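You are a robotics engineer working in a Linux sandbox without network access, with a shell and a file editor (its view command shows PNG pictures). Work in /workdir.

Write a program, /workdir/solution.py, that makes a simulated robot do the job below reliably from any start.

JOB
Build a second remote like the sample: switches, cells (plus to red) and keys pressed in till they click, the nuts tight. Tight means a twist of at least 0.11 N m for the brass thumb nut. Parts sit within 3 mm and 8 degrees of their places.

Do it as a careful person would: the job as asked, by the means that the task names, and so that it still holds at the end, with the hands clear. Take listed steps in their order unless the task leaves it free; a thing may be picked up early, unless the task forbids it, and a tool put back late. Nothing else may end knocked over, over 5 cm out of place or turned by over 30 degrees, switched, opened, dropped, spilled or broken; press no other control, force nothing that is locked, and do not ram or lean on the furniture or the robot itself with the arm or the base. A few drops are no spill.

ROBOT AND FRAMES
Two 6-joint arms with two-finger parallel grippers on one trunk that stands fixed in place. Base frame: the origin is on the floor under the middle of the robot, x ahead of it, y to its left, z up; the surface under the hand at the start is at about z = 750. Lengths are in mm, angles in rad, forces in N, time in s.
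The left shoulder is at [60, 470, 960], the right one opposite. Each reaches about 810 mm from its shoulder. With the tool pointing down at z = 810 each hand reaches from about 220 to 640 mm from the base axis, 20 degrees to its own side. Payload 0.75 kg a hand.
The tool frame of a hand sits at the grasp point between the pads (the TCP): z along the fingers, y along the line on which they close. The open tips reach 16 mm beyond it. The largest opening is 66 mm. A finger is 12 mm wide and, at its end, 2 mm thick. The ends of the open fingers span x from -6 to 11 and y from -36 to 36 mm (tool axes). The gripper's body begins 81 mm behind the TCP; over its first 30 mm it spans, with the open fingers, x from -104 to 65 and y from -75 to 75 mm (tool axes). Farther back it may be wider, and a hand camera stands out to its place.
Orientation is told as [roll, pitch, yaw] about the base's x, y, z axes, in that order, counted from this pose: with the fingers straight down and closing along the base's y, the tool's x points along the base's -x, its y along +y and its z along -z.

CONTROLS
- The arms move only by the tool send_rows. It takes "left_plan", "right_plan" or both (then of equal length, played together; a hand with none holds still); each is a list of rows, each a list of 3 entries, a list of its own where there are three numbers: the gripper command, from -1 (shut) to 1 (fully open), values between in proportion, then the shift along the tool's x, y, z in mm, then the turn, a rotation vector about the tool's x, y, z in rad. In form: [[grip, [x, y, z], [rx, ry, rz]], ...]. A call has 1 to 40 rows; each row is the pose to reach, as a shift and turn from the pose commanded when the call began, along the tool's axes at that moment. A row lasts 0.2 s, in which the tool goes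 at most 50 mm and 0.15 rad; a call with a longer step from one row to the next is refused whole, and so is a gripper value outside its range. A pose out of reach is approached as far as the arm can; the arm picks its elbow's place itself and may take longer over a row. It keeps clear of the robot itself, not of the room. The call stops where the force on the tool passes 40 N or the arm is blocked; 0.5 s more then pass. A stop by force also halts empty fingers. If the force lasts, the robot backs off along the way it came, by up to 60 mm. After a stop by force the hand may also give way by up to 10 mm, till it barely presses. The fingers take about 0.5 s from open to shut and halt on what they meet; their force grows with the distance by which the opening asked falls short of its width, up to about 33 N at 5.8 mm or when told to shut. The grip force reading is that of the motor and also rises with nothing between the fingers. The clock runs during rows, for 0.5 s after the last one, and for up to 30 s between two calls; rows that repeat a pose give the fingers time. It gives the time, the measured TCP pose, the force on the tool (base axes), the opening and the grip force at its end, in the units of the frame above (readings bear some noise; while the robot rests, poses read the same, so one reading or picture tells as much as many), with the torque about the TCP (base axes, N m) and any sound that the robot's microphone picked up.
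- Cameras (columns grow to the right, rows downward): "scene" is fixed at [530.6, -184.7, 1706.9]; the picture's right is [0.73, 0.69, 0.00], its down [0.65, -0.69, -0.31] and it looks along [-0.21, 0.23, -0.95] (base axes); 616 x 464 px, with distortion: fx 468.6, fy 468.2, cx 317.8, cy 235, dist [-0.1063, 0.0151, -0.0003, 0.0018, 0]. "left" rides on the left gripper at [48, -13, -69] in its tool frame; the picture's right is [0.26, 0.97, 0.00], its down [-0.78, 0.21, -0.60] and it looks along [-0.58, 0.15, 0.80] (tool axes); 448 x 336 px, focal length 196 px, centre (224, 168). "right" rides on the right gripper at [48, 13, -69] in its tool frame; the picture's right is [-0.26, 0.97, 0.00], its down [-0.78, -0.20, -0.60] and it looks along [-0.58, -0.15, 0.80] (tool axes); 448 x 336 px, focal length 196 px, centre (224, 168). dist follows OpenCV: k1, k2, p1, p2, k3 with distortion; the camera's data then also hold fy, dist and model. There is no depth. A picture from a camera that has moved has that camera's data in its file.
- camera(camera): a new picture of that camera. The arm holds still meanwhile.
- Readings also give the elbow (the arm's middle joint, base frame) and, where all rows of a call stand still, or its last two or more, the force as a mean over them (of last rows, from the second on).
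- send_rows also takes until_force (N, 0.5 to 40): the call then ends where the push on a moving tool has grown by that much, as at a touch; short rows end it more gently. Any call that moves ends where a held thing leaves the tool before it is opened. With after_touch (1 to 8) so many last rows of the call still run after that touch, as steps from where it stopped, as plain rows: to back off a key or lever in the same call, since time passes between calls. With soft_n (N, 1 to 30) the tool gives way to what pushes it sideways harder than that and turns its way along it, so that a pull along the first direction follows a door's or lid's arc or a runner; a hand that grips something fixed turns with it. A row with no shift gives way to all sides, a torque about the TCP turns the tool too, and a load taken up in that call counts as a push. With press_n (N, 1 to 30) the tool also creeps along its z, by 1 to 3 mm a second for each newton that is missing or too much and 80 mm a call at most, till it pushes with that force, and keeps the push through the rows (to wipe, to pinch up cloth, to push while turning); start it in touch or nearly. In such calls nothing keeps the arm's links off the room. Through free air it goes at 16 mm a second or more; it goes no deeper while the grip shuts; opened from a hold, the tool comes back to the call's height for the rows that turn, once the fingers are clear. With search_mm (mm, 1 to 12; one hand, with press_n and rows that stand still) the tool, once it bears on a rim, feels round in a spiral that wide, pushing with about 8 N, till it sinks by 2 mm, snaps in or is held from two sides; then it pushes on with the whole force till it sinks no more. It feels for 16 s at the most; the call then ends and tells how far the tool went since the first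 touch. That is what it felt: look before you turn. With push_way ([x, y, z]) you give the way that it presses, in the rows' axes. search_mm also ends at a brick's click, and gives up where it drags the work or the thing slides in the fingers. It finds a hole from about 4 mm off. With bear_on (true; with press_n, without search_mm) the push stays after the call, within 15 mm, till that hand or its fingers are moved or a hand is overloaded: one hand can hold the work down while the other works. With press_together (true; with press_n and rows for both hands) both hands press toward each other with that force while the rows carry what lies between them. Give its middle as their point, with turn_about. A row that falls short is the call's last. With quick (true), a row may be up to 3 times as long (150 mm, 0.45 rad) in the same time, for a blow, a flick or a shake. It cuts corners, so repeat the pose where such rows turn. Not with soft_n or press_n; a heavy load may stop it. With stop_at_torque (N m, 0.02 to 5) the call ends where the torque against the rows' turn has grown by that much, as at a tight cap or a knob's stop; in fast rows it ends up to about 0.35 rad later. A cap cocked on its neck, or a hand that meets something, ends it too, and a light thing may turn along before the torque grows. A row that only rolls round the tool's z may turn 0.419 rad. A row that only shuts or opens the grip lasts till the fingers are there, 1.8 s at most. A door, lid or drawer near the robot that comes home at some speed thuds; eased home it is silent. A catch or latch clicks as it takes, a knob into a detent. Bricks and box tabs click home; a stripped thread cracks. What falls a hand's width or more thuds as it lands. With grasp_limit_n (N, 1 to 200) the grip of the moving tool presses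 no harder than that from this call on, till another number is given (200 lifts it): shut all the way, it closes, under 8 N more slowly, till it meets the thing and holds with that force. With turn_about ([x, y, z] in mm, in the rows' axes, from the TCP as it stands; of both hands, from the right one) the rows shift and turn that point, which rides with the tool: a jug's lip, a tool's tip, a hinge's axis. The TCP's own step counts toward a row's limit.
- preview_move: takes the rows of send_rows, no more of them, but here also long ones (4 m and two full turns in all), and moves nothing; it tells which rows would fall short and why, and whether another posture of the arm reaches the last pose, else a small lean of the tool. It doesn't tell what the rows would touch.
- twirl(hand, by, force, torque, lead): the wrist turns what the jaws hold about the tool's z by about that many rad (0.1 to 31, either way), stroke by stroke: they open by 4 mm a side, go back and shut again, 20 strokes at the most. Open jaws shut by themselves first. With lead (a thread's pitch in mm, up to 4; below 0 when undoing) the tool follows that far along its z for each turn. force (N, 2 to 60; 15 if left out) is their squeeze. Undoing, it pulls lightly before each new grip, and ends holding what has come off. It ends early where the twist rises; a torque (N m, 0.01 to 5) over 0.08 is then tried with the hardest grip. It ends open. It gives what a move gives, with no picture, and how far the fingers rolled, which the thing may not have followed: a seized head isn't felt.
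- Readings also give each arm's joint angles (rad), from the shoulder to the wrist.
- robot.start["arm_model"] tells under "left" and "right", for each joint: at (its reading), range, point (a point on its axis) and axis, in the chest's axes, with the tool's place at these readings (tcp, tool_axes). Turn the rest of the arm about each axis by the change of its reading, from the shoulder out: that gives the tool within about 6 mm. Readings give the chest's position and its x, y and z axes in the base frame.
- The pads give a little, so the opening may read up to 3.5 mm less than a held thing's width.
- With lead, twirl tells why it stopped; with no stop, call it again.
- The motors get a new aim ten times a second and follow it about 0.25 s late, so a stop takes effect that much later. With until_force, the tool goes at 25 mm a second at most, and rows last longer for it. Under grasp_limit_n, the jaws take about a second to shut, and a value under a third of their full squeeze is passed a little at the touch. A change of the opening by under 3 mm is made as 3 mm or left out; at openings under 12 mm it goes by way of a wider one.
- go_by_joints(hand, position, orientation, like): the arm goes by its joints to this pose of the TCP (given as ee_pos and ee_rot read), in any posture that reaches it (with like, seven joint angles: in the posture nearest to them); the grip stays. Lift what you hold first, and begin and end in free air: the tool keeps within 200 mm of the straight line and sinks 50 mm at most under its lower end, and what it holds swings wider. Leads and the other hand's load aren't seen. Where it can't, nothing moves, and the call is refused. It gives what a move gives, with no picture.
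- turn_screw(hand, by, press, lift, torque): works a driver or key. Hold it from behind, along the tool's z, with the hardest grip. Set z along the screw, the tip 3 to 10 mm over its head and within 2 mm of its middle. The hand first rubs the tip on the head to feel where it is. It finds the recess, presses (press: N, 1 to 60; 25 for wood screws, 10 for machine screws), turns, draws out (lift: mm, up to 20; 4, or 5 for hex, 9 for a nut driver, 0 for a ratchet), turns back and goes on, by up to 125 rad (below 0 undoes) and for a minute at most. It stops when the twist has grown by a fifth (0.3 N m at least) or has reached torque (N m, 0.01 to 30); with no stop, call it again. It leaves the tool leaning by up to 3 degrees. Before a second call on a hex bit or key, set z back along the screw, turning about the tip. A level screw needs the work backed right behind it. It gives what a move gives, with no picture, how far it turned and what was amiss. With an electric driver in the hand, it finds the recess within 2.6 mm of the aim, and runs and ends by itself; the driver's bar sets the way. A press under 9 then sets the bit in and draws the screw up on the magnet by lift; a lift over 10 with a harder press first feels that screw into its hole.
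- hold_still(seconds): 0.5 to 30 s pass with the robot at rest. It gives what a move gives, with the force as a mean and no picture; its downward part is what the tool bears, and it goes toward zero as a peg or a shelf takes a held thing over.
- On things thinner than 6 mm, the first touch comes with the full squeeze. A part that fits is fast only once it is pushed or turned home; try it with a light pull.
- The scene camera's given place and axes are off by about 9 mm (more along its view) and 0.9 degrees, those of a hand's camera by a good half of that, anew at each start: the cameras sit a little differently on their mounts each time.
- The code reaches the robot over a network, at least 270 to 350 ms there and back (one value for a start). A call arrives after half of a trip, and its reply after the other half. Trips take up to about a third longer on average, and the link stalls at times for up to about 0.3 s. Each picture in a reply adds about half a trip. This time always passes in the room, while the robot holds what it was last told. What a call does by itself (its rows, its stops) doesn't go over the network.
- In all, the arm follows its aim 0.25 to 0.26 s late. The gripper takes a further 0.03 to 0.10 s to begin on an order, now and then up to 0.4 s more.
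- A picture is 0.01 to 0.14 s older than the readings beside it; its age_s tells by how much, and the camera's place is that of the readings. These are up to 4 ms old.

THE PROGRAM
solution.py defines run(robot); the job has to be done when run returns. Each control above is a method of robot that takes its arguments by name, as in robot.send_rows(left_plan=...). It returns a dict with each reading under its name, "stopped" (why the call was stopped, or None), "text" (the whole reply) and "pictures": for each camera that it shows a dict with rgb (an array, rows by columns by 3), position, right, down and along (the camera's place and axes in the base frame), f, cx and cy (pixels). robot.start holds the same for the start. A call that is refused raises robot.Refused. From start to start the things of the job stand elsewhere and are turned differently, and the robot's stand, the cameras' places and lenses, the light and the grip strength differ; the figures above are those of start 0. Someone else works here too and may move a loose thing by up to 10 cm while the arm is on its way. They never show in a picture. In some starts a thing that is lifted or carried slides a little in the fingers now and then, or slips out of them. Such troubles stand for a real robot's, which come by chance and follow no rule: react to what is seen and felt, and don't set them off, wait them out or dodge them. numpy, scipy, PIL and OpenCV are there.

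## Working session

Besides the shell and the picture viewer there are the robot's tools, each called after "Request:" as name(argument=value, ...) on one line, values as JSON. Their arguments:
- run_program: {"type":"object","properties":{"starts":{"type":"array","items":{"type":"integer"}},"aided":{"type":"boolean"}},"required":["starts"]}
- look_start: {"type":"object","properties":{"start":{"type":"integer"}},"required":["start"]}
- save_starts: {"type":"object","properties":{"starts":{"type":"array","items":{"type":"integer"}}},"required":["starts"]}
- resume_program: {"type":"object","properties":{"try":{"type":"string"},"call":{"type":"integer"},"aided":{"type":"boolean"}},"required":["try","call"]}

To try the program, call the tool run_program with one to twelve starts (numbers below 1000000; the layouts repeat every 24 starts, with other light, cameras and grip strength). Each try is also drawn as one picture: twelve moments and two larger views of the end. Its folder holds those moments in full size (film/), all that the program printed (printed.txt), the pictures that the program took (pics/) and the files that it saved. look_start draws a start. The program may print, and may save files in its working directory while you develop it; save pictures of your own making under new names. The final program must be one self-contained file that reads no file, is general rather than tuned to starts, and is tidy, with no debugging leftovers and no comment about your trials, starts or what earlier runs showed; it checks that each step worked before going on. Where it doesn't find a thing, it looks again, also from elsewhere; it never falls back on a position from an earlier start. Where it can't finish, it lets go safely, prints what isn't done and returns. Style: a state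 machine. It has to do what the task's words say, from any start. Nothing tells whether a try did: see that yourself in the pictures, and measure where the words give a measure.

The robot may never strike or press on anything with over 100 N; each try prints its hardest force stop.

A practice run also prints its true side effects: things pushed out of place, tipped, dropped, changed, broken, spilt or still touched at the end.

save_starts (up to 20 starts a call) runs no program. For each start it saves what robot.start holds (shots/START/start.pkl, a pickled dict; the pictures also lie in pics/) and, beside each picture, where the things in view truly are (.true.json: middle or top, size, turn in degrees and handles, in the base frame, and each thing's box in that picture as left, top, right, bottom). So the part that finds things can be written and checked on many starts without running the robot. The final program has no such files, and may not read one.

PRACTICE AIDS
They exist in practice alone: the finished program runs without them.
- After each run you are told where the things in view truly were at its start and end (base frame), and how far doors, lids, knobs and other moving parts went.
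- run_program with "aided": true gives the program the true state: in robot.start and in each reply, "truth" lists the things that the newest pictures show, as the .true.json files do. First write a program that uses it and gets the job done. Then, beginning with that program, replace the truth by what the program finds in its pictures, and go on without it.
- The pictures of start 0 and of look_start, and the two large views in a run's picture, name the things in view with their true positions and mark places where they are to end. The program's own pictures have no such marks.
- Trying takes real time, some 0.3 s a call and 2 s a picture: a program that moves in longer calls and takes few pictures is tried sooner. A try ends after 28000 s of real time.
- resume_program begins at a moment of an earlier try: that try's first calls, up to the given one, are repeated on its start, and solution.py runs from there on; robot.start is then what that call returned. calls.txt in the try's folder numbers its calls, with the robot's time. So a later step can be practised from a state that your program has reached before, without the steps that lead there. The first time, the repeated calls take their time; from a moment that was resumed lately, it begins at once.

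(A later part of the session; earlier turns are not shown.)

```bash
cd /workdir; ls; cat exp/cfg.py; cat exp/drive.py
```

```text
a.png
build.py
core.py
exp
lib0.py
pics
runs
shots
solution.py
src
start0
tmp
RESUME = None
def STOP(job, state, n): return job.setbacks > 11 or n > 600
import pickle, traceback, time, io, copy
np.set_printoptions(precision=2, suppress=True, linewidth=200)
class Spy:
    """Logs every call."""
    def __init__(s, robot):
        s._r = robot; s.start = robot.start; s.Refused = robot.Refused; s.log = [('start', {}, robot.start)]; s.n = 0
    def __getattr__(s, name):
        f = getattr(s._r, name)
        def g(**kw):
            r = f(**kw); s.n += 1; q = dict(r)
            if q.get('pictures'): q['pictures'] = {k: dict(p, rgb=cv2.imencode('.png', p['rgb'], [cv2.IMWRITE_PNG_COMPRESSION, 1])[1]) for k, p in q['pictures'].items()}
            s.log.append((name, kw, q)); return r
        return g
    def note(s, tag, data): s.log.append(('note', tag, data))
CONST = {'SWITCH': SWITCH, 'KEY': KEY, 'NUT': NUT, 'CELL': CELL, 'PLATE': PLATE}
def freeze(job):
    class P(pickle.Pickler):
        def persistent_id(s, o):
            if isinstance(o, Spy): return 'robot'
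            if isinstance(o, Shape): return o.name.upper()
            if isinstance(o, type) and o.__name__ in globals() and o.__module__ == Job.__module__: return 'class ' + o.__name__
    views, job.views = job.views, []
    f = io.BytesIO(); P(f).dump(job); job.views = views; return f.getvalue()
def thaw(data, robot, names=None):
    names = names or globals()
    class U(pickle.Unpickler):
        def persistent_load(s, k): return robot if k == 'robot' else names[k.split()[-1]]
    return U(io.BytesIO(data)).load()
def watch(robot):
    place = Hand.place
    def logged(h, shot, case=None, *a):
        before = h.calibration.tool(shot[1]); cb = case and case.pose
        v = place(h, shot, case, *a); job = robot.job; p = job.part
        idx = max(i for i, e in enumerate(robot.log) if e[0] == 'camera' and h.name in e[2]['pictures'] and np.allclose(e[2]['pictures'][h.name]['position'], shot[0]['position']))
        robot.note('look', dict(tag=robot.state, hand=h.name, idx=idx, opening=shot[2], pose=v.pose, mount=h.mount, case=case and case.pose, cb=cb, marks=(v.board_marks, v.case_marks), step=step_between(before, h.calibration.tool(shot[1])), part=p and (p.shape.name, p.layer, p.pose), held=job.held, n=robot.n))
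        return v
    Hand.place = logged
_print = print
def run(robot):
    spy = Spy(robot); watch(spy)
    def say(*a, **k):
        if str(a[0]).startswith('Setback'): spy.note('setback', a[0][11:]); a = (f'[{spy.n}]', a[0][11:150])
        _print(*a, **k)
    globals()['print'] = say
    try:
        if RESUME:
            name, call = RESUME
            if callable(name): name = name(robot)
            st = [c for c in pickle.load(open(f'/workdir/runs/{name}/states.pkl', 'rb')) if c[0] <= call][-1]
            assert st[0] == call, st[:2]
            job = thaw(st[2], spy); state = getattr(job, st[1]); spy.n = call
        else:
            job = Job(spy); state = job.set_up
        spy.job = job; states = []
        state = globals().get('patch', lambda j, s: s)(job, state)
        while state:
            spy.state = state.__name__
            states.append((spy.n, state.__name__, freeze(job))); spy.note('state', (spy.n, state.__name__))
            if STOP(job, state.__name__, len(states)): break
            state = job.step(state)
    except Exception: print(traceback.format_exc()[-1200:])
    finally:
        pickle.dump(spy.log, open('log.pkl', 'wb')); pickle.dump(states, open('states.pkl', 'wb'))
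RESUME = None
def STOP(job, state, n): return job.setbacks > 5
```

```bash
cd /workdir; cat build.py; wc -l src/*; diff -r tmp/src_030 src
```

```text
import glob,sys
parts=sorted(glob.glob('/workdir/src/[0-9]*.py'))
extra=[a for a in sys.argv[1:] if a.endswith('.py')]
src=''.join(open(p).read() for p in parts)
open('/workdir/core.py','w').write(src)
if extra or 'final' in sys.argv:
    open('/workdir/solution.py','w').write(src+''.join('\n\n'+open(e).read() for e in extra))
    93 src/10_base.py
   256 src/20_arm.py
   207 src/30_view.py
   215 src/40_board.py
   327 src/50_parts.py
   240 src/60_hand.py
   155 src/70_plan.py
   303 src/75_bench.py
   676 src/80_job.py
     4 src/90_run.py
  2476 total
diff -r tmp/src_030/10_base.py src/10_base.py
13a14
> from scipy.spatial.distance import cdist
diff -r tmp/src_030/70_plan.py src/70_plan.py
52c52,53
<     CELL: Grips(X, 12, [(Y, 14, (0, 0, 0), (6, 7, 7), 0.)], ((.4, 0.), (.25, .3)), 5.),
---
>     CELL: Grips(X, 12, [(Y, 14, (0, 0, 0), (6, 7, 7), 0.)]
>                 + [(side * X, 50, (0, 0, 0), (6, 7, 7), 4.) for side in (-1, 1)], ((.4, 0.), (.25, .3)), 5.),
diff -r tmp/src_030/75_bench.py src/75_bench.py
34a35
>         self.hinders = False                    # whether it keeps the fingers off another part
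46,48c47,49
<     def at_brink(self):
<         """Whether it lies off the board toward the table's edge, and is still worth a try."""
<         return self.place[0] < -BOARD[0] and not self.doubt and self.setbacks < 2
---
>     def urgent(self):
>         """Whether it is to be moved at once, as it is in the way or off the board toward the table's edge."""
>         return (self.hinders or self.place[0] < -BOARD[0]) and not self.doubt and self.setbacks < 2
57a59,61
> 
>     def gap_to(self, other):
>         return cdist(*(carry(part.pose, part.shape.points)[:, :2] for part in (self, other))).min()
diff -r tmp/src_030/80_job.py src/80_job.py
191c191
<         part.pose = laid_flat(part.shape, hand.tool @ self.held)
---
>         part.pose, part.hinders = laid_flat(part.shape, hand.tool @ self.held), False
300c300
<         """Picks the next part: switches, cells, the plate, keys, nuts; but first what might fall or is in doubt."""
---
>         """Picks the next part: switches, cells, the plate, keys, nuts; but first what is urgent or in doubt."""
309,310c309,310
<                  and (self.is_due(part) or part.at_brink or part.doubt)]
<         loose.sort(key=lambda part: (part.setbacks // 2, not part.at_brink, part.doubt or 1, part.setbacks,
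---
>                  and (self.is_due(part) or part.urgent or part.doubt)]
>         loose.sort(key=lambda part: (part.setbacks // 2, not part.urgent, part.doubt or 1, part.setbacks,
344c344
<                 return self.take if self.plan and (self.is_due(part) or part.at_brink) else self.choose
---
>                 return self.take if self.plan and (self.is_due(part) or part.urgent) else self.choose
351,352c351,352
<         """Draws the case toward a hand, if that opens a way to fit the part."""
<         case, (stands, distances) = self.bench.case, self.bench.stands()
---
>         """Draws the case toward a hand if that opens a way to fit the part, or else has its neighbours moved."""
>         part, case, (stands, distances) = self.part, self.bench.case, self.bench.stands()
361d360
<         part = self.part
362a362,363
>         for other in self.bench.parts:
>             other.hinders = other.gap_to(part) < 16
```

```bash
cd /workdir; sed -n 1,420p src/80_job.py
```

```text
# ---------------------------------------------------------------------------- the job

class Fit:
    """How parts of one shape go into the case; the heights count from their seats."""

    def __init__(self, entry, inside, release=0., tilt=0.):
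        self.entry = entry                      # where the part first meets the case
        self.inside = inside                    # below which it has surely found its way in
        self.release = release                  # how far the fingers take it without force
        self.tilt = tilt                        # by how much its +x end is raised on the way in


FITS = {SWITCH: Fit(5.9, 3.2), CELL: Fit(16.5, 8.3, 4., .14), PLATE: Fit(16., 3.), KEY: Fit(4.8, 2.4),
        NUT: Fit(11., 7.5, 4.)}
# A cell's way into its holder: the shift toward its plus end, the height, and by how much that end is raised.
CELL_PATH = [(3, 18.5, .2), (3, 11, .2), (-4, 10.7, .19), (-8, 7.3, .12), (-8.5, 5, .07)]
KINDS = ([(SWITCH, "black")] * 8 + [(CELL, "orange")] * 2 + [(PLATE, "pale green")]
         + [(KEY, colour) for colour in KEY_COLOURS] + [(NUT, "brass")] * 2)
PITCH = .8                                      # of the studs' thread
STROKE = 2.8                                    # how far the wrist turns to either side
TIGHT = .15                                     # the twist to be felt on a nut after the turn has ended, in N m


def tilted(pose, tilt):
    """The pose with its +x end raised."""
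    return stepped(pose, np.r_[0, 0, 0, tilt * np.cross(pose[:3, 0], Z)])


class Job:
    """A state machine: each state is a method that returns the next state, or None at the end."""
    MOST_SETBACKS, MOST_STEPS = 40, 1500

    def __init__(self, robot):
        self.robot, self.bench = robot, Bench()
        self.chance = np.random.default_rng(0)
        self.hands, self.hand = [Hand(robot, name) for name in ("left", "right")], None
        self.scene = robot.start["pictures"]["scene"]
        self.todo = None                        # the seats yet to be filled, in order: (shape, colour, seat)
        self.spots = None                       # what the next survey has to show, if not the whole bench
        self.part = self.plan = self.seat = None
        self.held = self.origin = None          # the part's pose in the hand, and the one that it was taken from
        self.released = False                   # whether the part has been let go in its seat, and awaits its check
        self.strokes = 0                        # begun on the nut that is on its stud
        self.twists = []                        # that the tight nuts have held
        self.home = self.stand = None           # the case's pose as others left it, and for the work on the nuts
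        self.views = []
        self.failed, self.setbacks = None, 0

    def run(self):
        state, steps = self.set_up, 0
        while state:
            state, steps = self.step(self.give_up if steps == self.MOST_STEPS else state), steps + 1

    def step(self, state):
        try:
            return state()
        except (Setback, self.robot.Refused, ValueError, cv2.error) as trouble:     # the last two: a fit broke down
            print(f"Setback in {state.__name__}: {trouble}")
            self.failed, self.setbacks = state.__name__, self.setbacks + 1
            if state in (self.give_up, self.finish):
                return self.report
            return self.recover if self.setbacks < self.MOST_SETBACKS else self.give_up

    # ------------------------------------------------------------------------ shared steps

    def use(self, hand):
        """Makes this the hand at work, with the other one out of its way."""
        if self.hand not in (None, hand):
            self.hand.park(self.bench.relief())
        self.hand = hand
        return hand

    def look(self):
        view = self.hand.look(self.bench.case)
        if self.bench.case.lost:
            raise Setback("the case is not where it was")
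        return view

    def look_at_part(self, distance):
        """Adds a view of the part from another side."""
        part, relief = self.part, self.bench.relief()
        tool = self.hand.vantage(part.place, relief, self.views, distance, part.pose[:3, 0] * (part.shape is CELL))
        self.hand.travel(tool, relief, WIDEST)
        self.views.append(self.look())

    def match_part(self, span, margin=0.):
        """Moves the part to the pose near by that the views show best, if that is better by a margin."""
        part, views = self.part, self.views[::-1]
        if part.doubt:
            shapes = {shape for shape, colour, _ in self.todo if colour == part.colour}
            found, score = self.bench.identify(shapes, part.colour, views, part.place)
        else:
            found, score = self.bench.match(part.shape, part.colour, views, part.place, span)
        if score <= part.likeness(views) + margin or self.bench.knows(found, part):
            return False
        part.shape = found.shape
        part.pose = levelled(found.pose, part.pose[:3, 0]) if part.shape is CELL else found.pose
        return True

    def wanted(self):
        """The shape and the colour of each part that is yet to be fitted."""
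        return KINDS if self.todo is None else [(shape, colour) for shape, colour, _ in self.todo]

    def open_seats(self):
        return [seat for shape, colour, seat in self.todo if (shape, colour) == (self.part.shape, self.part.colour)]

    def make_plan(self):
        part, fit = self.part, FITS[self.part.shape]
        seats = np.array([tilted(self.bench.case.pose @ seat, fit.tilt) for seat in self.open_seats()])
        seats = shifted(seats, fit.release * Z)
        self.plan = plan_move(part.shape, part.pose, seats, self.hands, self.bench.relief(part))

    def is_due(self, part):
        return part.shape is self.todo[0][0]

    def best_placed(self, place):
        return min(self.hands, key=lambda hand: hand.stretch(place))

    def survey_round(self, place):
        self.spots = spots_round(place)
        return self.survey

    def hold(self, held):
        """Notes how the part lies in the fingers; None if they are empty."""
        self.held, self.hand.load = held, np.zeros((0, 3))
        if held is not None:
            self.hand.load = carry(held, np.vstack([self.part.shape.corners, self.part.shape.points]))

    def room(self, tool):
        """By how much the hand, with the part in its fingers, could sink from this pose."""
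        return self.bench.relief(self.part).room(tool, self.plan.width + 2, 0)

    def can_go(self, tool):
        return self.hand.reaches(tool) and self.room(tool) > -2

    def has_slipped(self):
        return self.held is not None and self.hand.opening < self.plan.width - 4

    def regard(self, doubt):
        """Looks how the part lies in the fingers now."""
        part, view = self.part, self.look()
        if self.has_slipped():
            raise Setback(f"the {part.shape.name} has slipped out")
        self.hold(fit_held(part.shape, part.layer, view, self.hand.tool, self.held, doubt))
        part.pose = self.hand.tool @ self.held

    def close_fingers(self, tool, up, width):
        """Comes down round a thing and grips it."""
        hand = self.hand
        hand.move(shifted(tool, 7 * up), 7)
        hand.settle(shifted(tool, 7 * up), (.8, .8, 2))
        hand.move(tool, 3)
        hand.settle(tool, (1, 1, 1))
        if hand.miss(tool)[:2].max() > 2.5 or hand.tool[2, 3] > tool[2, 3] + 3:
            raise Setback("the fingers do not get down round the part")
        opening = hand.grip
        hand.set_grip(0, 3)
        if not width - 4 < hand.opening < width + 2:
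            hand.set_grip(opening, 2)
            raise Setback("the fingers missed the part")

    def let_go(self, play, rise=24):
        """Opens the fingers till they hold nothing, and takes them straight up."""
        hand = self.hand
        hand.relax()
        hand.set_grip(min(self.plan.width + play, WIDEST), 2)
        if hand.squeeze > 3:
            hand.set_grip(min(hand.opening + 4, WIDEST), 2)
        self.hold(None)
        hand.move(shifted(hand.tool, rise * Z), 5)

    def find_free_spot(self):
        """Plans to put the part in the fingers on a free spot, or else on the one that it came from."""
        opening = min(self.plan.width + self.plan.play, WIDEST)
        goal = plan_rest(self.part.shape, self.held, self.hand, opening, self.bench.relief(self.part))
        self.plan.goal, self.plan.seat = self.origin if goal is None else goal, None

    def carry_to_spot(self):
        tool = self.plan.goal @ inverse(self.held)
        self.hand.travel(shifted(tool, (15 - min(self.room(tool), 0)) * Z), self.bench.relief(self.part))

    def lay_on_spot(self):
        part, hand, goal = self.part, self.hand, self.plan.goal @ inverse(self.held)
        if not self.can_go(goal):               # the part has slid in the fingers, and goes down as it hangs
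            feet = carry(np.array([hand.tool @ self.held, self.plan.goal]), part.shape.corners)[..., 2].min(1)
            goal = shifted(hand.tool, -min(feet[0] - feet[1], self.room(hand.tool) + 1) * Z)
        hand.move(shifted(goal, 4 * Z), 6)
        hand.lower(shifted(goal, -.3 * Z))
        part.pose, part.hinders = laid_flat(part.shape, hand.tool @ self.held), False
        self.let_go(self.plan.play)

    def over_seat(self, height):
        """The tool pose that holds the part this high over its seat; after each miss it aims a little elsewhere."""
        count = self.part.misses % 10
        aside = .5 * np.sqrt(count) * np.array([np.cos(2.4 * count), np.sin(2.4 * count),
                                                .7 * np.sin(4.1 * count) / self.part.shape.radius])
        seat = tilted(level_stepped(self.bench.case.pose @ self.seat, aside), FITS[self.part.shape].tilt)
        return shifted(seat @ inverse(self.held), height * Z)

    def check_grip(self):
        """Makes sure that the part can go into its seat as it lies in the fingers."""
        seated = self.over_seat(FITS[self.part.shape].release)
        if not self.can_go(seated) or -seated[2, 2] < STEEPEST_FIT - .05:
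            raise Setback(f"the {self.part.shape.name} has slid too far in the fingers")

    def height(self):
        """How high the part in the fingers is over its seat."""
        return (self.hand.tool @ self.held)[2, 3] - self.seat[2, 3]

    def press_till_click(self, forces):
        hand = self.hand
        for force in forces:
            if not hand.clicked and hand.force[2] < 31:
                hand.press(force)
        self.bench.case.unsettle(2)

    def bear_on_nut(self, force):
        """Presses on the nut in the fingers, and holds the case in its place by it."""
        aside = self.stand @ self.seat - self.hand.tool @ self.held
        self.hand.press(force, np.clip(aside[:2, 3], -3, 3))

    def follow_part(self):
        """Notes where the fingers have taken the part, and the case with it."""
        case = self.bench.case
        self.part.pose = self.hand.tool @ self.held
        case.pose = shifted(case.pose, (self.part.pose - case.pose @ self.seat)[:3, 3] * [1, 1, 0])
        case.unsettle(2)

    def elbow_bends(self, cases):
        """For each hand, pose of the case and nut yet to be turned: the elbow's angle over that nut."""
        places = carry(cases, [seat[:3, 3] + 30 * Z for shape, _, seat in self.todo if shape is NUT])
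        return np.array([hand.elbow_bend(places) for hand in self.hands])

    def drag_case(self, goal):
        """Takes the case by its plate, or else by a post, and draws it over the board to a pose."""
        case, relief = self.bench.case, self.bench.relief()
        plates = np.array([part.seat for part in self.bench.parts if part.shape is PLATE and part.seat is not None])
        handles = (GRIPS[PLATE], plates) if len(plates) else (POST_GRIPS, POSTS)
        hand, grip, width = plan_drag(*handles, case.pose, goal, self.hands, relief)
        opening = min(width + handles[0].play, WIDEST)
        self.use(hand).travel(shifted(case.pose @ grip, 28 * Z), relief, opening)
        self.look()
        self.close_fingers(case.pose @ grip, Z, width)
        grip = inverse(case.pose) @ hand.tool
        hand.lower(shifted(hand.tool, Z), shifted(goal @ grip, Z), goal @ grip, pace=3)
        hand.relax()
        moved = step_between(case.pose, hand.tool @ inverse(grip))
        case.pose = level_stepped(case.pose, moved[[0, 1, 5]])
        case.unsettle(3)
        hand.set_grip(opening, 2)
        hand.move(shifted(hand.tool, 30 * Z), 5)
        self.look()

    # ------------------------------------------------------------------------ the states: finding things

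    def set_up(self):
        """Finds the board, and where each hand and its camera truly are."""
        if self.failed:
            for hand in self.hands:
                hand.follow(np.linspace(hand.joints, hand.PARKED, 25))
            self.hand, self.scene = None, self.robot.camera(camera="scene")["pictures"]["scene"]
        board = locate_board(self.scene)
        for hand in self.hands:
            self.use(hand).calibrate(board, self.bench.relief())
        if np.linalg.norm(np.subtract(*(hand.calibration.board[:2, 3] for hand in self.hands))) > 55:
            raise Setback("the hands do not agree on where the board is")
        return self.survey

    def survey(self):
        """Takes pictures of the spots in question and finds the things in them."""
        spots = np.vstack([BENCH_SPOTS, *map(spots_round, self.bench.haunts)]) if self.spots is None else self.spots
        self.spots, views = None, []
        relief, worker = self.bench.relief(), self.hand
        plans = survey_plan(self.hands, spots, 3, 185, self.chance)
        for hand in sorted(self.hands, key=lambda hand: hand is not worker):
            tools = list(plans[hand])
            while tools:
                tool = tools.pop(hand.effort(np.array(tools)).argmin())
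                self.use(hand).travel(tool, relief, None if len(hand.load) else WIDEST)
                views.append(hand.look())
        at_work = self.part if self.held is not None or self.released or self.strokes else None
        before = self.bench.case
        self.bench.take_stock(views, self.wanted(), at_work)
        if self.todo is None:
            kinds = KINDS[:11] + [(KEY, colour) for colour in self.bench.order] + KINDS[15:]
            seats = SWITCH_SEATS + CELL_SEATS + [PLATE_SEAT] + KEY_SEATS + NUT_SEATS
            self.todo = [(*kind, seat) for kind, seat in zip(kinds, seats)]
        if self.home is None or not self.strokes and np.linalg.norm((self.bench.case.pose - before.pose)[:, 3]) > 30:
            self.home = self.bench.case.pose
        if not at_work:
            return self.choose
        if self.strokes:
            return self.grip_nut
        self.use(self.plan.hand)
        return self.confirm if self.released else self.set_aside if self.plan.seat is None else self.bring

    def choose(self):
        """Picks the next part: switches, cells, the plate, keys, nuts; but first what is urgent or in doubt."""
        case = self.bench.case.pose
        if not self.todo:
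            return self.check_case
        if self.todo[0][0] is NUT:
            self.stand = case
            if self.elbow_bends(case).max(0).min() < .58:
                return self.draw_case_near
        loose = [part for part in self.bench.parts if part.seat is None and (part.shape, part.colour) in self.wanted()
                 and (self.is_due(part) or part.urgent or part.doubt)]
        loose.sort(key=lambda part: (part.setbacks // 2, not part.urgent, part.doubt or 1, part.setbacks,
                                     np.linalg.norm(part.place - case[:3, 3])))
        for self.part in loose:
            if self.part.doubt:
                self.use(self.best_placed(self.part.place))
                return self.inspect
            self.make_plan()
            if self.plan:
                self.use(self.plan.hand)
                return self.inspect
        self.part = next(filter(self.is_due, loose), None)
        if self.part:
            return self.make_room
        self.bench.leniency = min(self.bench.leniency + .04, .16)
        raise Setback(f"no {self.todo[0][0].name} is in sight")

    def inspect(self):
        """Looks at the part from near by, and from more sides while it is not plain just how it lies."""
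        part, self.views = self.part, []
        self.look_at_part(max(125, 2 * part.shape.radius))
        least = (.5 if part.colour == "black" else .6) - self.bench.leniency
        for distance, enough in ((125, .95), (100, .88), (100, least)):
            self.look_at_part(max(distance, 2 * part.shape.radius))
            for span in (6, 16):
                self.match_part(span)
                if part.likeness(self.views) > .95:
                    break
            if part.likeness(self.views) > enough:
                if part.doubt:
                    part.doubt = 0.
                    return self.choose
                if part.shape is CELL:
                    part.orient(self.views)
                self.make_plan()
                return self.take if self.plan and (self.is_due(part) or part.urgent) else self.choose
        self.bench.lose(part)
        if part.doubt:
            return self.choose
        raise Setback(f"the {part.colour} {part.shape.name} is not where it was")

    def make_room(self):
        """Draws the case toward a hand if that opens a way to fit the part, or else has its neighbours moved."""
        part, case, (stands, distances) = self.part, self.bench.case, self.bench.stands()
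        pose, seat = case.pose, self.open_seats()[0][:3, 3]
        for hand, caution in itertools.product(self.hands, (.012, .002)):
            case.pose = stand = stands[(hand.stretch(carry(stands, [seat])[:, 0]) + caution * distances ** 2).argmin()]
            self.make_plan()
            case.pose = pose
            if self.plan:
                self.drag_case(stand)
                return self.choose
        self.bench.lose(part)
        for other in self.bench.parts:
            other.hinders = other.gap_to(part) < 16
        raise Setback(f"no hand can take and fit the {part.colour} {part.shape.name}")

    # ------------------------------------------------------------------------ the states: moving a part

    def take(self):
        """Grips the part as planned, after a last look at it, and lifts it."""
        part, plan = self.part, self.plan
        hand, opening = self.use(plan.hand), min(plan.width + plan.play, WIDEST)
        tool = part.pose @ plan.grip
        up = unit(Z - tool[2, 1] * tool[:3, 1])
        hand.travel(shifted(tool, 20 * up), self.bench.relief(), opening)
        self.views.append(view := self.look())
        part.pose = polish(part.shape, part.layer, self.views + [view], part.pose, spread(.7, .02))
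        if part.likeness([view]) < .3 - .1 * part.setbacks:
            raise Setback(f"the {part.shape.name} is no longer under the fingers")
        if part.likeness(self.views) < .95 and self.match_part(6, .06):
            self.make_plan()
            return self.take if self.plan else self.choose
        hand.heard = ""
        self.close_fingers(part.pose @ plan.grip, up, plan.width)
        self.origin = part.pose
        self.hold(squeezed(inverse(hand.tool) @ part.pose, inverse(plan.grip)))
        if hand.clicked:                        # it lay in a seat, and the fingers have pushed it home
            case = self.bench.case.pose
            self.seat = min(self.open_seats(), key=lambda seat: np.linalg.norm((case @ seat)[:3, 3] - part.place))
            return self.release
        hand.move(shifted(hand.tool, 22 * up), 6)
        if plan.seat is None:
            return self.put_down
        if not self.is_due(part) or part.shape is CELL and part.polarity < .9:
            return self.set_aside
        seat = self.open_seats()[plan.seat]
        self.seat = seat @ nearest_like(part.shape, inverse(self.bench.case.pose @ seat) @ plan.goal)
        if part.shape is PLATE:                 # its edges show best here, over the white board
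            self.regard(.7)
        return self.bring

    def set_aside(self):
        """Gives up this way to the seat."""
        self.find_free_spot()
        return self.put_down

    def put_down(self):
        """Puts the part down, to take it anew."""
        self.carry_to_spot()
        self.regard(.7)
        self.lay_on_spot()
        return self.inspect

    def bring(self):
        """Brings the part over its seat, high enough to be clear of the case wherever that stands."""
        part, hand = self.part, self.hand
        if part.shape is NUT:                   # with the camera toward the case
            seats = self.seat @ GRIPS[NUT].likes
            tools = self.bench.case.pose @ seats @ inverse(self.held)
            outward = unit(tools[:, :3, 3] - self.bench.case.pose[:3, 3])
            self.seat = seats[(hand.strain(tools) - (tools[:, :3, 0] * outward).sum(1)).argmin()]
```

```bash
cd /workdir; sed -n 420,680p src/80_job.py; cat src/90_run.py
```

```text
            self.seat = seats[(hand.strain(tools) - (tools[:, :3, 0] * outward).sum(1)).argmin()]
        bottom = carry(self.seat, part.shape.corners)[:, 2].min()
        hand.travel(self.over_seat(STUD_TOP + 9 - bottom), self.bench.relief(part))
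        self.regard(.25 if part.shape is PLATE else .7)
        return self.aim

    # ------------------------------------------------------------------------ the states: fitting a part

    def aim(self):
        """Holds the part just over its seat, by what the camera shows of both."""
        part, hand, fit = self.part, self.hand, FITS[self.part.shape]
        self.check_grip()
        hand.move(self.over_seat(fit.entry + 3.5), 6)
        self.regard(.25 if part.shape is PLATE else .5)
        self.check_grip()
        if part.shape is CELL:
            return self.tilt_in
        hand.settle(self.over_seat(fit.entry + 2.5), (.4, .4, 1.5))
        return self.insert

    def tilt_in(self):
        """Sets the cell's minus end in first, and holds it against its wall while the plus end sinks."""
        hand, seat = self.hand, self.bench.case.pose @ self.seat
        above, against, *onward = (shifted(tilted(seat, tilt), shift * seat[:3, 0] + height * Z) @ inverse(self.held)
                                   for shift, height, tilt in CELL_PATH)
        hand.move(above)
        hand.settle(above, (.7, 1, 1.5))
        hand.move(against, 2)
        hand.settle(against, (.7, 1, .7))
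        hand.lower(*onward, pace=1.2)
        if self.height() > FITS[CELL].inside:
            hand.lower(shifted(hand.tool, (5 - self.height()) * Z))
        self.follow_part()
        if self.height() > FITS[CELL].inside:
            raise Setback("the cell does not go in")
        return self.release

    def insert(self):
        """Lowers the part, and lifts it again if it stands on the rim."""
        part, hand, fit = self.part, self.hand, FITS[self.part.shape]
        hand.lower(self.over_seat(fit.entry - 4.3))
        if self.height() < fit.entry - 2.2 and not hand.clicked:
            hand.lower(shifted(hand.tool, (fit.release - self.height() - .5) * Z))
        self.bench.case.unsettle(1.5)
        if hand.clicked or self.height() < fit.inside:
            return self.press if part.shape in (SWITCH, KEY) else self.release
        hand.relax()
        if hand.clicked:
            return self.release
        part.misses += 1
        hand.move(shifted(hand.tool, (fit.entry + 4 - self.height()) * Z), 3)
        if part.misses % 7 == 0:
            raise Setback(f"the {part.shape.name} does not go in")
        return self.aim

    def press(self):
        """Presses the part home in the fingers."""
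        self.press_till_click((8, 13, 18, 22))
        return self.release

    def release(self):
        """Lets go of the part in its seat."""
        part, hand = self.part, self.hand
        part.pose = hand.tool @ self.held
        self.let_go(TIGHT_PLAY)
        if part.shape is NUT:
            self.strokes = 1
            return self.grip_nut
        self.released = True
        return self.confirm

    def confirm(self):
        """The plate is checked by sight, every other part by its click."""
        if self.part.shape is PLATE:
            return self.check_plate
        return self.record if self.hand.clicked else self.poke

    def poke(self):
        """Presses the part home with the finger tips; one that stays too high is taken anew."""
        hand, part = self.hand, self.part
        self.look()
        seat = self.bench.case.pose @ self.seat
        top = seat[2, 3] + (6 if part.shape is KEY else part.shape.corners[:, 2].max())
        turns, leans = box((-np.pi / 2, np.pi / 2), np.arange(-.4, .41, .1), [0]).T[:2]
        axes = tool_axes(np.arctan2(seat[1, 0], seat[0, 0]) + turns, leans)
        tools = frame(np.r_[seat[:2, 3], top] - axes @ TIP, axes)
        tool = tools[(.3 * hand.effort(tools) + hand.strain(tools) + 3 * np.abs(leans)).argmin()]
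        hand.travel(shifted(tool, 14 * Z), self.bench.relief(), 13)
        self.look()
        hand.move(shifted(tool, 6 * Z), 4)
        hand.settle(shifted(tool, 6 * Z), (.7, .7, 2))
        hand.lower(tool)
        self.press_till_click((8, 14, 20))
        if hand.tool[2, 3] < tool[2, 3] + 4:
            self.press_till_click((25, 29))
        hand.relax()
        hand.move(shifted(hand.tool, 24 * Z), 5)
        if not hand.clicked:
            raise Setback(f"the {part.shape.name} does not click in")
        return self.record

    def check_plate(self):
        """Looks how the plate lies on its posts, since the keys have to follow its slots."""
        part, case, self.views = self.part, self.bench.case, []
        part.pose, case.solids = case.pose @ self.seat, [CASE_BASE, carry(self.seat, PLATE.corners)]
        for _ in range(2):
            self.look_at_part(140)
        part.pose = case.pose @ self.seat
        if part.likeness(self.views) < .25:
            case.solids = [CASE_BASE]
            raise Setback("the plate does not lie on its posts")
        for view in self.views:
            view.free &= plain_background(view, case.pose)
        seat = inverse(case.pose) @ polish(PLATE, part.layer, self.views, part.pose, level_doubt(.8, .01))
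        self.todo = [(shape, colour, seat @ inverse(self.seat) @ goal if shape is KEY else goal)
                     for shape, colour, goal in self.todo]
        self.seat, case.solids = seat, [CASE_BASE, carry(seat, PLATE.corners)]
        return self.record

    def turn_nut(self):
        """Turns the nut by one stroke of the wrist, in small steps once it is near the plate."""
        hand = self.hand
        free = (self.height() - 1.6) * 2 * np.pi / PITCH
        self.bear_on_nut(6)
        twists = [0]
        while (left := STROKE + hand.side * hand.joints[5]) > .05:
            turn = min(left, np.clip(free, .11, 1.2))
            hand.roll(turn, .145)
            free -= turn
            twists.append(hand.twist)
            if max(twists[-1] - .04, np.mean(twists[-2:])) > .11:
                return self.tighten
        return self.swing_back

    def tighten(self):
        """Bears down on the nut, so that the case holds against the twist, and feels whether it is tight."""
        self.bear_on_nut(10)
        twists = []
        while len(twists) < 3 or len(twists) < 10 and np.mean(twists[-3:]) < TIGHT + .04:
            self.hand.roll(.03, .145)
            twists.append(self.hand.twist)
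        twist = max(np.mean(twists[-3:]), np.mean(twists[-5:]))
        if twist < TIGHT:
            return self.turn_nut
        self.twists.append(twist)
        self.follow_part()
        self.bench.case.swing(self.part.place, -.05)
        self.let_go(TIGHT_PLAY)
        return self.record

    def swing_back(self):
        """Lets go of the nut and turns the wrist back over it."""
        self.follow_part()
        self.let_go(TIGHT_PLAY, 8)
        self.hand.roll(self.hand.side * self.hand.joints[5] - STROKE, .4)
        self.strokes += 1
        return self.grip_nut if self.strokes < 20 else self.give_up

    def grip_nut(self):
        """Takes the nut on its stud with the tool along the stud and the wrist turned back."""
        part, place = self.part, (self.bench.case.pose @ self.seat)[:3, 3]
        hand = self.use(self.best_placed(place))
        if hand.elbow_bend(place + 30 * Z) < .5:
            return self.draw_case_near
        above = hand.upright(place + 32 * Z, STROKE)
        if (np.abs(step_between(hand.tool, above)) > [6, 6, 15, .2, .2, .2]).any():
            hand.travel(above, self.bench.relief(), self.plan.width + TIGHT_PLAY)
        view = self.look()
        guess = frame(np.r_[(self.bench.case.pose @ self.seat)[:2, 3], part.place[2]])
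        part.pose = polish(NUT, part.layer, [view], guess, spread([.4, .4, 2], .003), (4, 3, 2))
        self.close_fingers(hand.upright(part.place + 18 * Z, STROKE), Z, self.plan.width)
        self.hold(inverse(hand.tool) @ part.pose)
        return self.turn_nut

    def draw_case_near(self):
        """Draws the case to where a hand can point straight down at each stud."""
        stands, distances = self.bench.stands()
        lack = np.maximum(.68 - self.elbow_bends(stands).max(0).min(-1), 0)
        self.stand = stands[(1000 * lack + distances).argmin()]
        self.drag_case(self.stand)
        return self.grip_nut if self.strokes else self.choose

    def check_case(self):
        """Looks at the finished remote, and draws it back to its place if it is off that."""
        case, relief = self.bench.case, self.bench.relief()
        self.hand.travel(self.hand.vantage(case.pose[:3, 3], relief, distance=170), relief, WIDEST)
        self.look()
        off = step_between(case.pose, self.home)
        if np.linalg.norm(off[:2]) > 25 or abs(off[5]) > .25:
            self.drag_case(self.home)
        return self.finish

    def record(self):
        """Notes that the part is in its seat."""
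        self.part.seat, self.released, self.strokes, self.bench.leniency = self.seat, False, 0, 0.
        self.todo = [(shape, colour, seat) for shape, colour, seat in self.todo
                     if shape is not self.part.shape or np.linalg.norm(seat[:3, 3] - self.seat[:3, 3]) > 8]
        return self.choose

    # ------------------------------------------------------------------------ the states: trouble and the end

    def recover(self):
        """Takes the hand up after a setback, and picks the way to go on."""
        hand, part = self.hand, self.part
        if self.failed == "set_up" or self.todo is None:
            return self.set_up if self.failed == "set_up" else self.survey
        if part:
            part.setbacks += 1
        slipped = self.has_slipped()
        if self.failed in ("insert", "press") and self.held is not None and not slipped:
            if self.height() < FITS[part.shape].inside:
                return self.release
        if hand.grip == 0 and (slipped or self.strokes or self.held is None):
            hand.relax()
            hand.set_grip(min(hand.opening + TIGHT_PLAY, WIDEST), 2)
            self.hold(None)
        if hand.tool[2, 3] < 80:
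            hand.relax()
            hand.move(shifted(hand.tool, 22 * Z), 5)
        if self.bench.case.lost or not part or self.failed == "survey":
            return self.survey
        if self.strokes:
            return self.grip_nut
        if slipped:
            part.pose = hand.tool
            self.bench.lose(part)
            return self.survey_round(part.place)
        if self.held is not None:
            return self.set_aside
        if self.released:
            self.released = False
            return self.record if hand.clicked else self.inspect
        return self.survey_round(part.place)

    def give_up(self):
        """Puts down what the hand holds."""
        if self.held is not None:
            if not self.strokes and not self.has_slipped():
                self.find_free_spot()
                self.carry_to_spot()
                self.lay_on_spot()
            else:
                self.let_go(TIGHT_PLAY)
        return self.finish

    def finish(self):
        """Takes the hand clear of the work."""
        if self.hand and self.hand.calibration:
            self.hand.park(self.bench.relief())
        return self.report

    def report(self):
        left = Counter(f"{colour} {shape.name}" for shape, colour in self.wanted())
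        if left:
            print("Not fitted: " + ", ".join(f"{count} x {name}" for name, count in left.items()))
        else:
            print("The remote is built; its nuts held " + " and ".join(f"{twist:.2f} N m" for twist in self.twists))


def run(robot):
    Job(robot).run()
```

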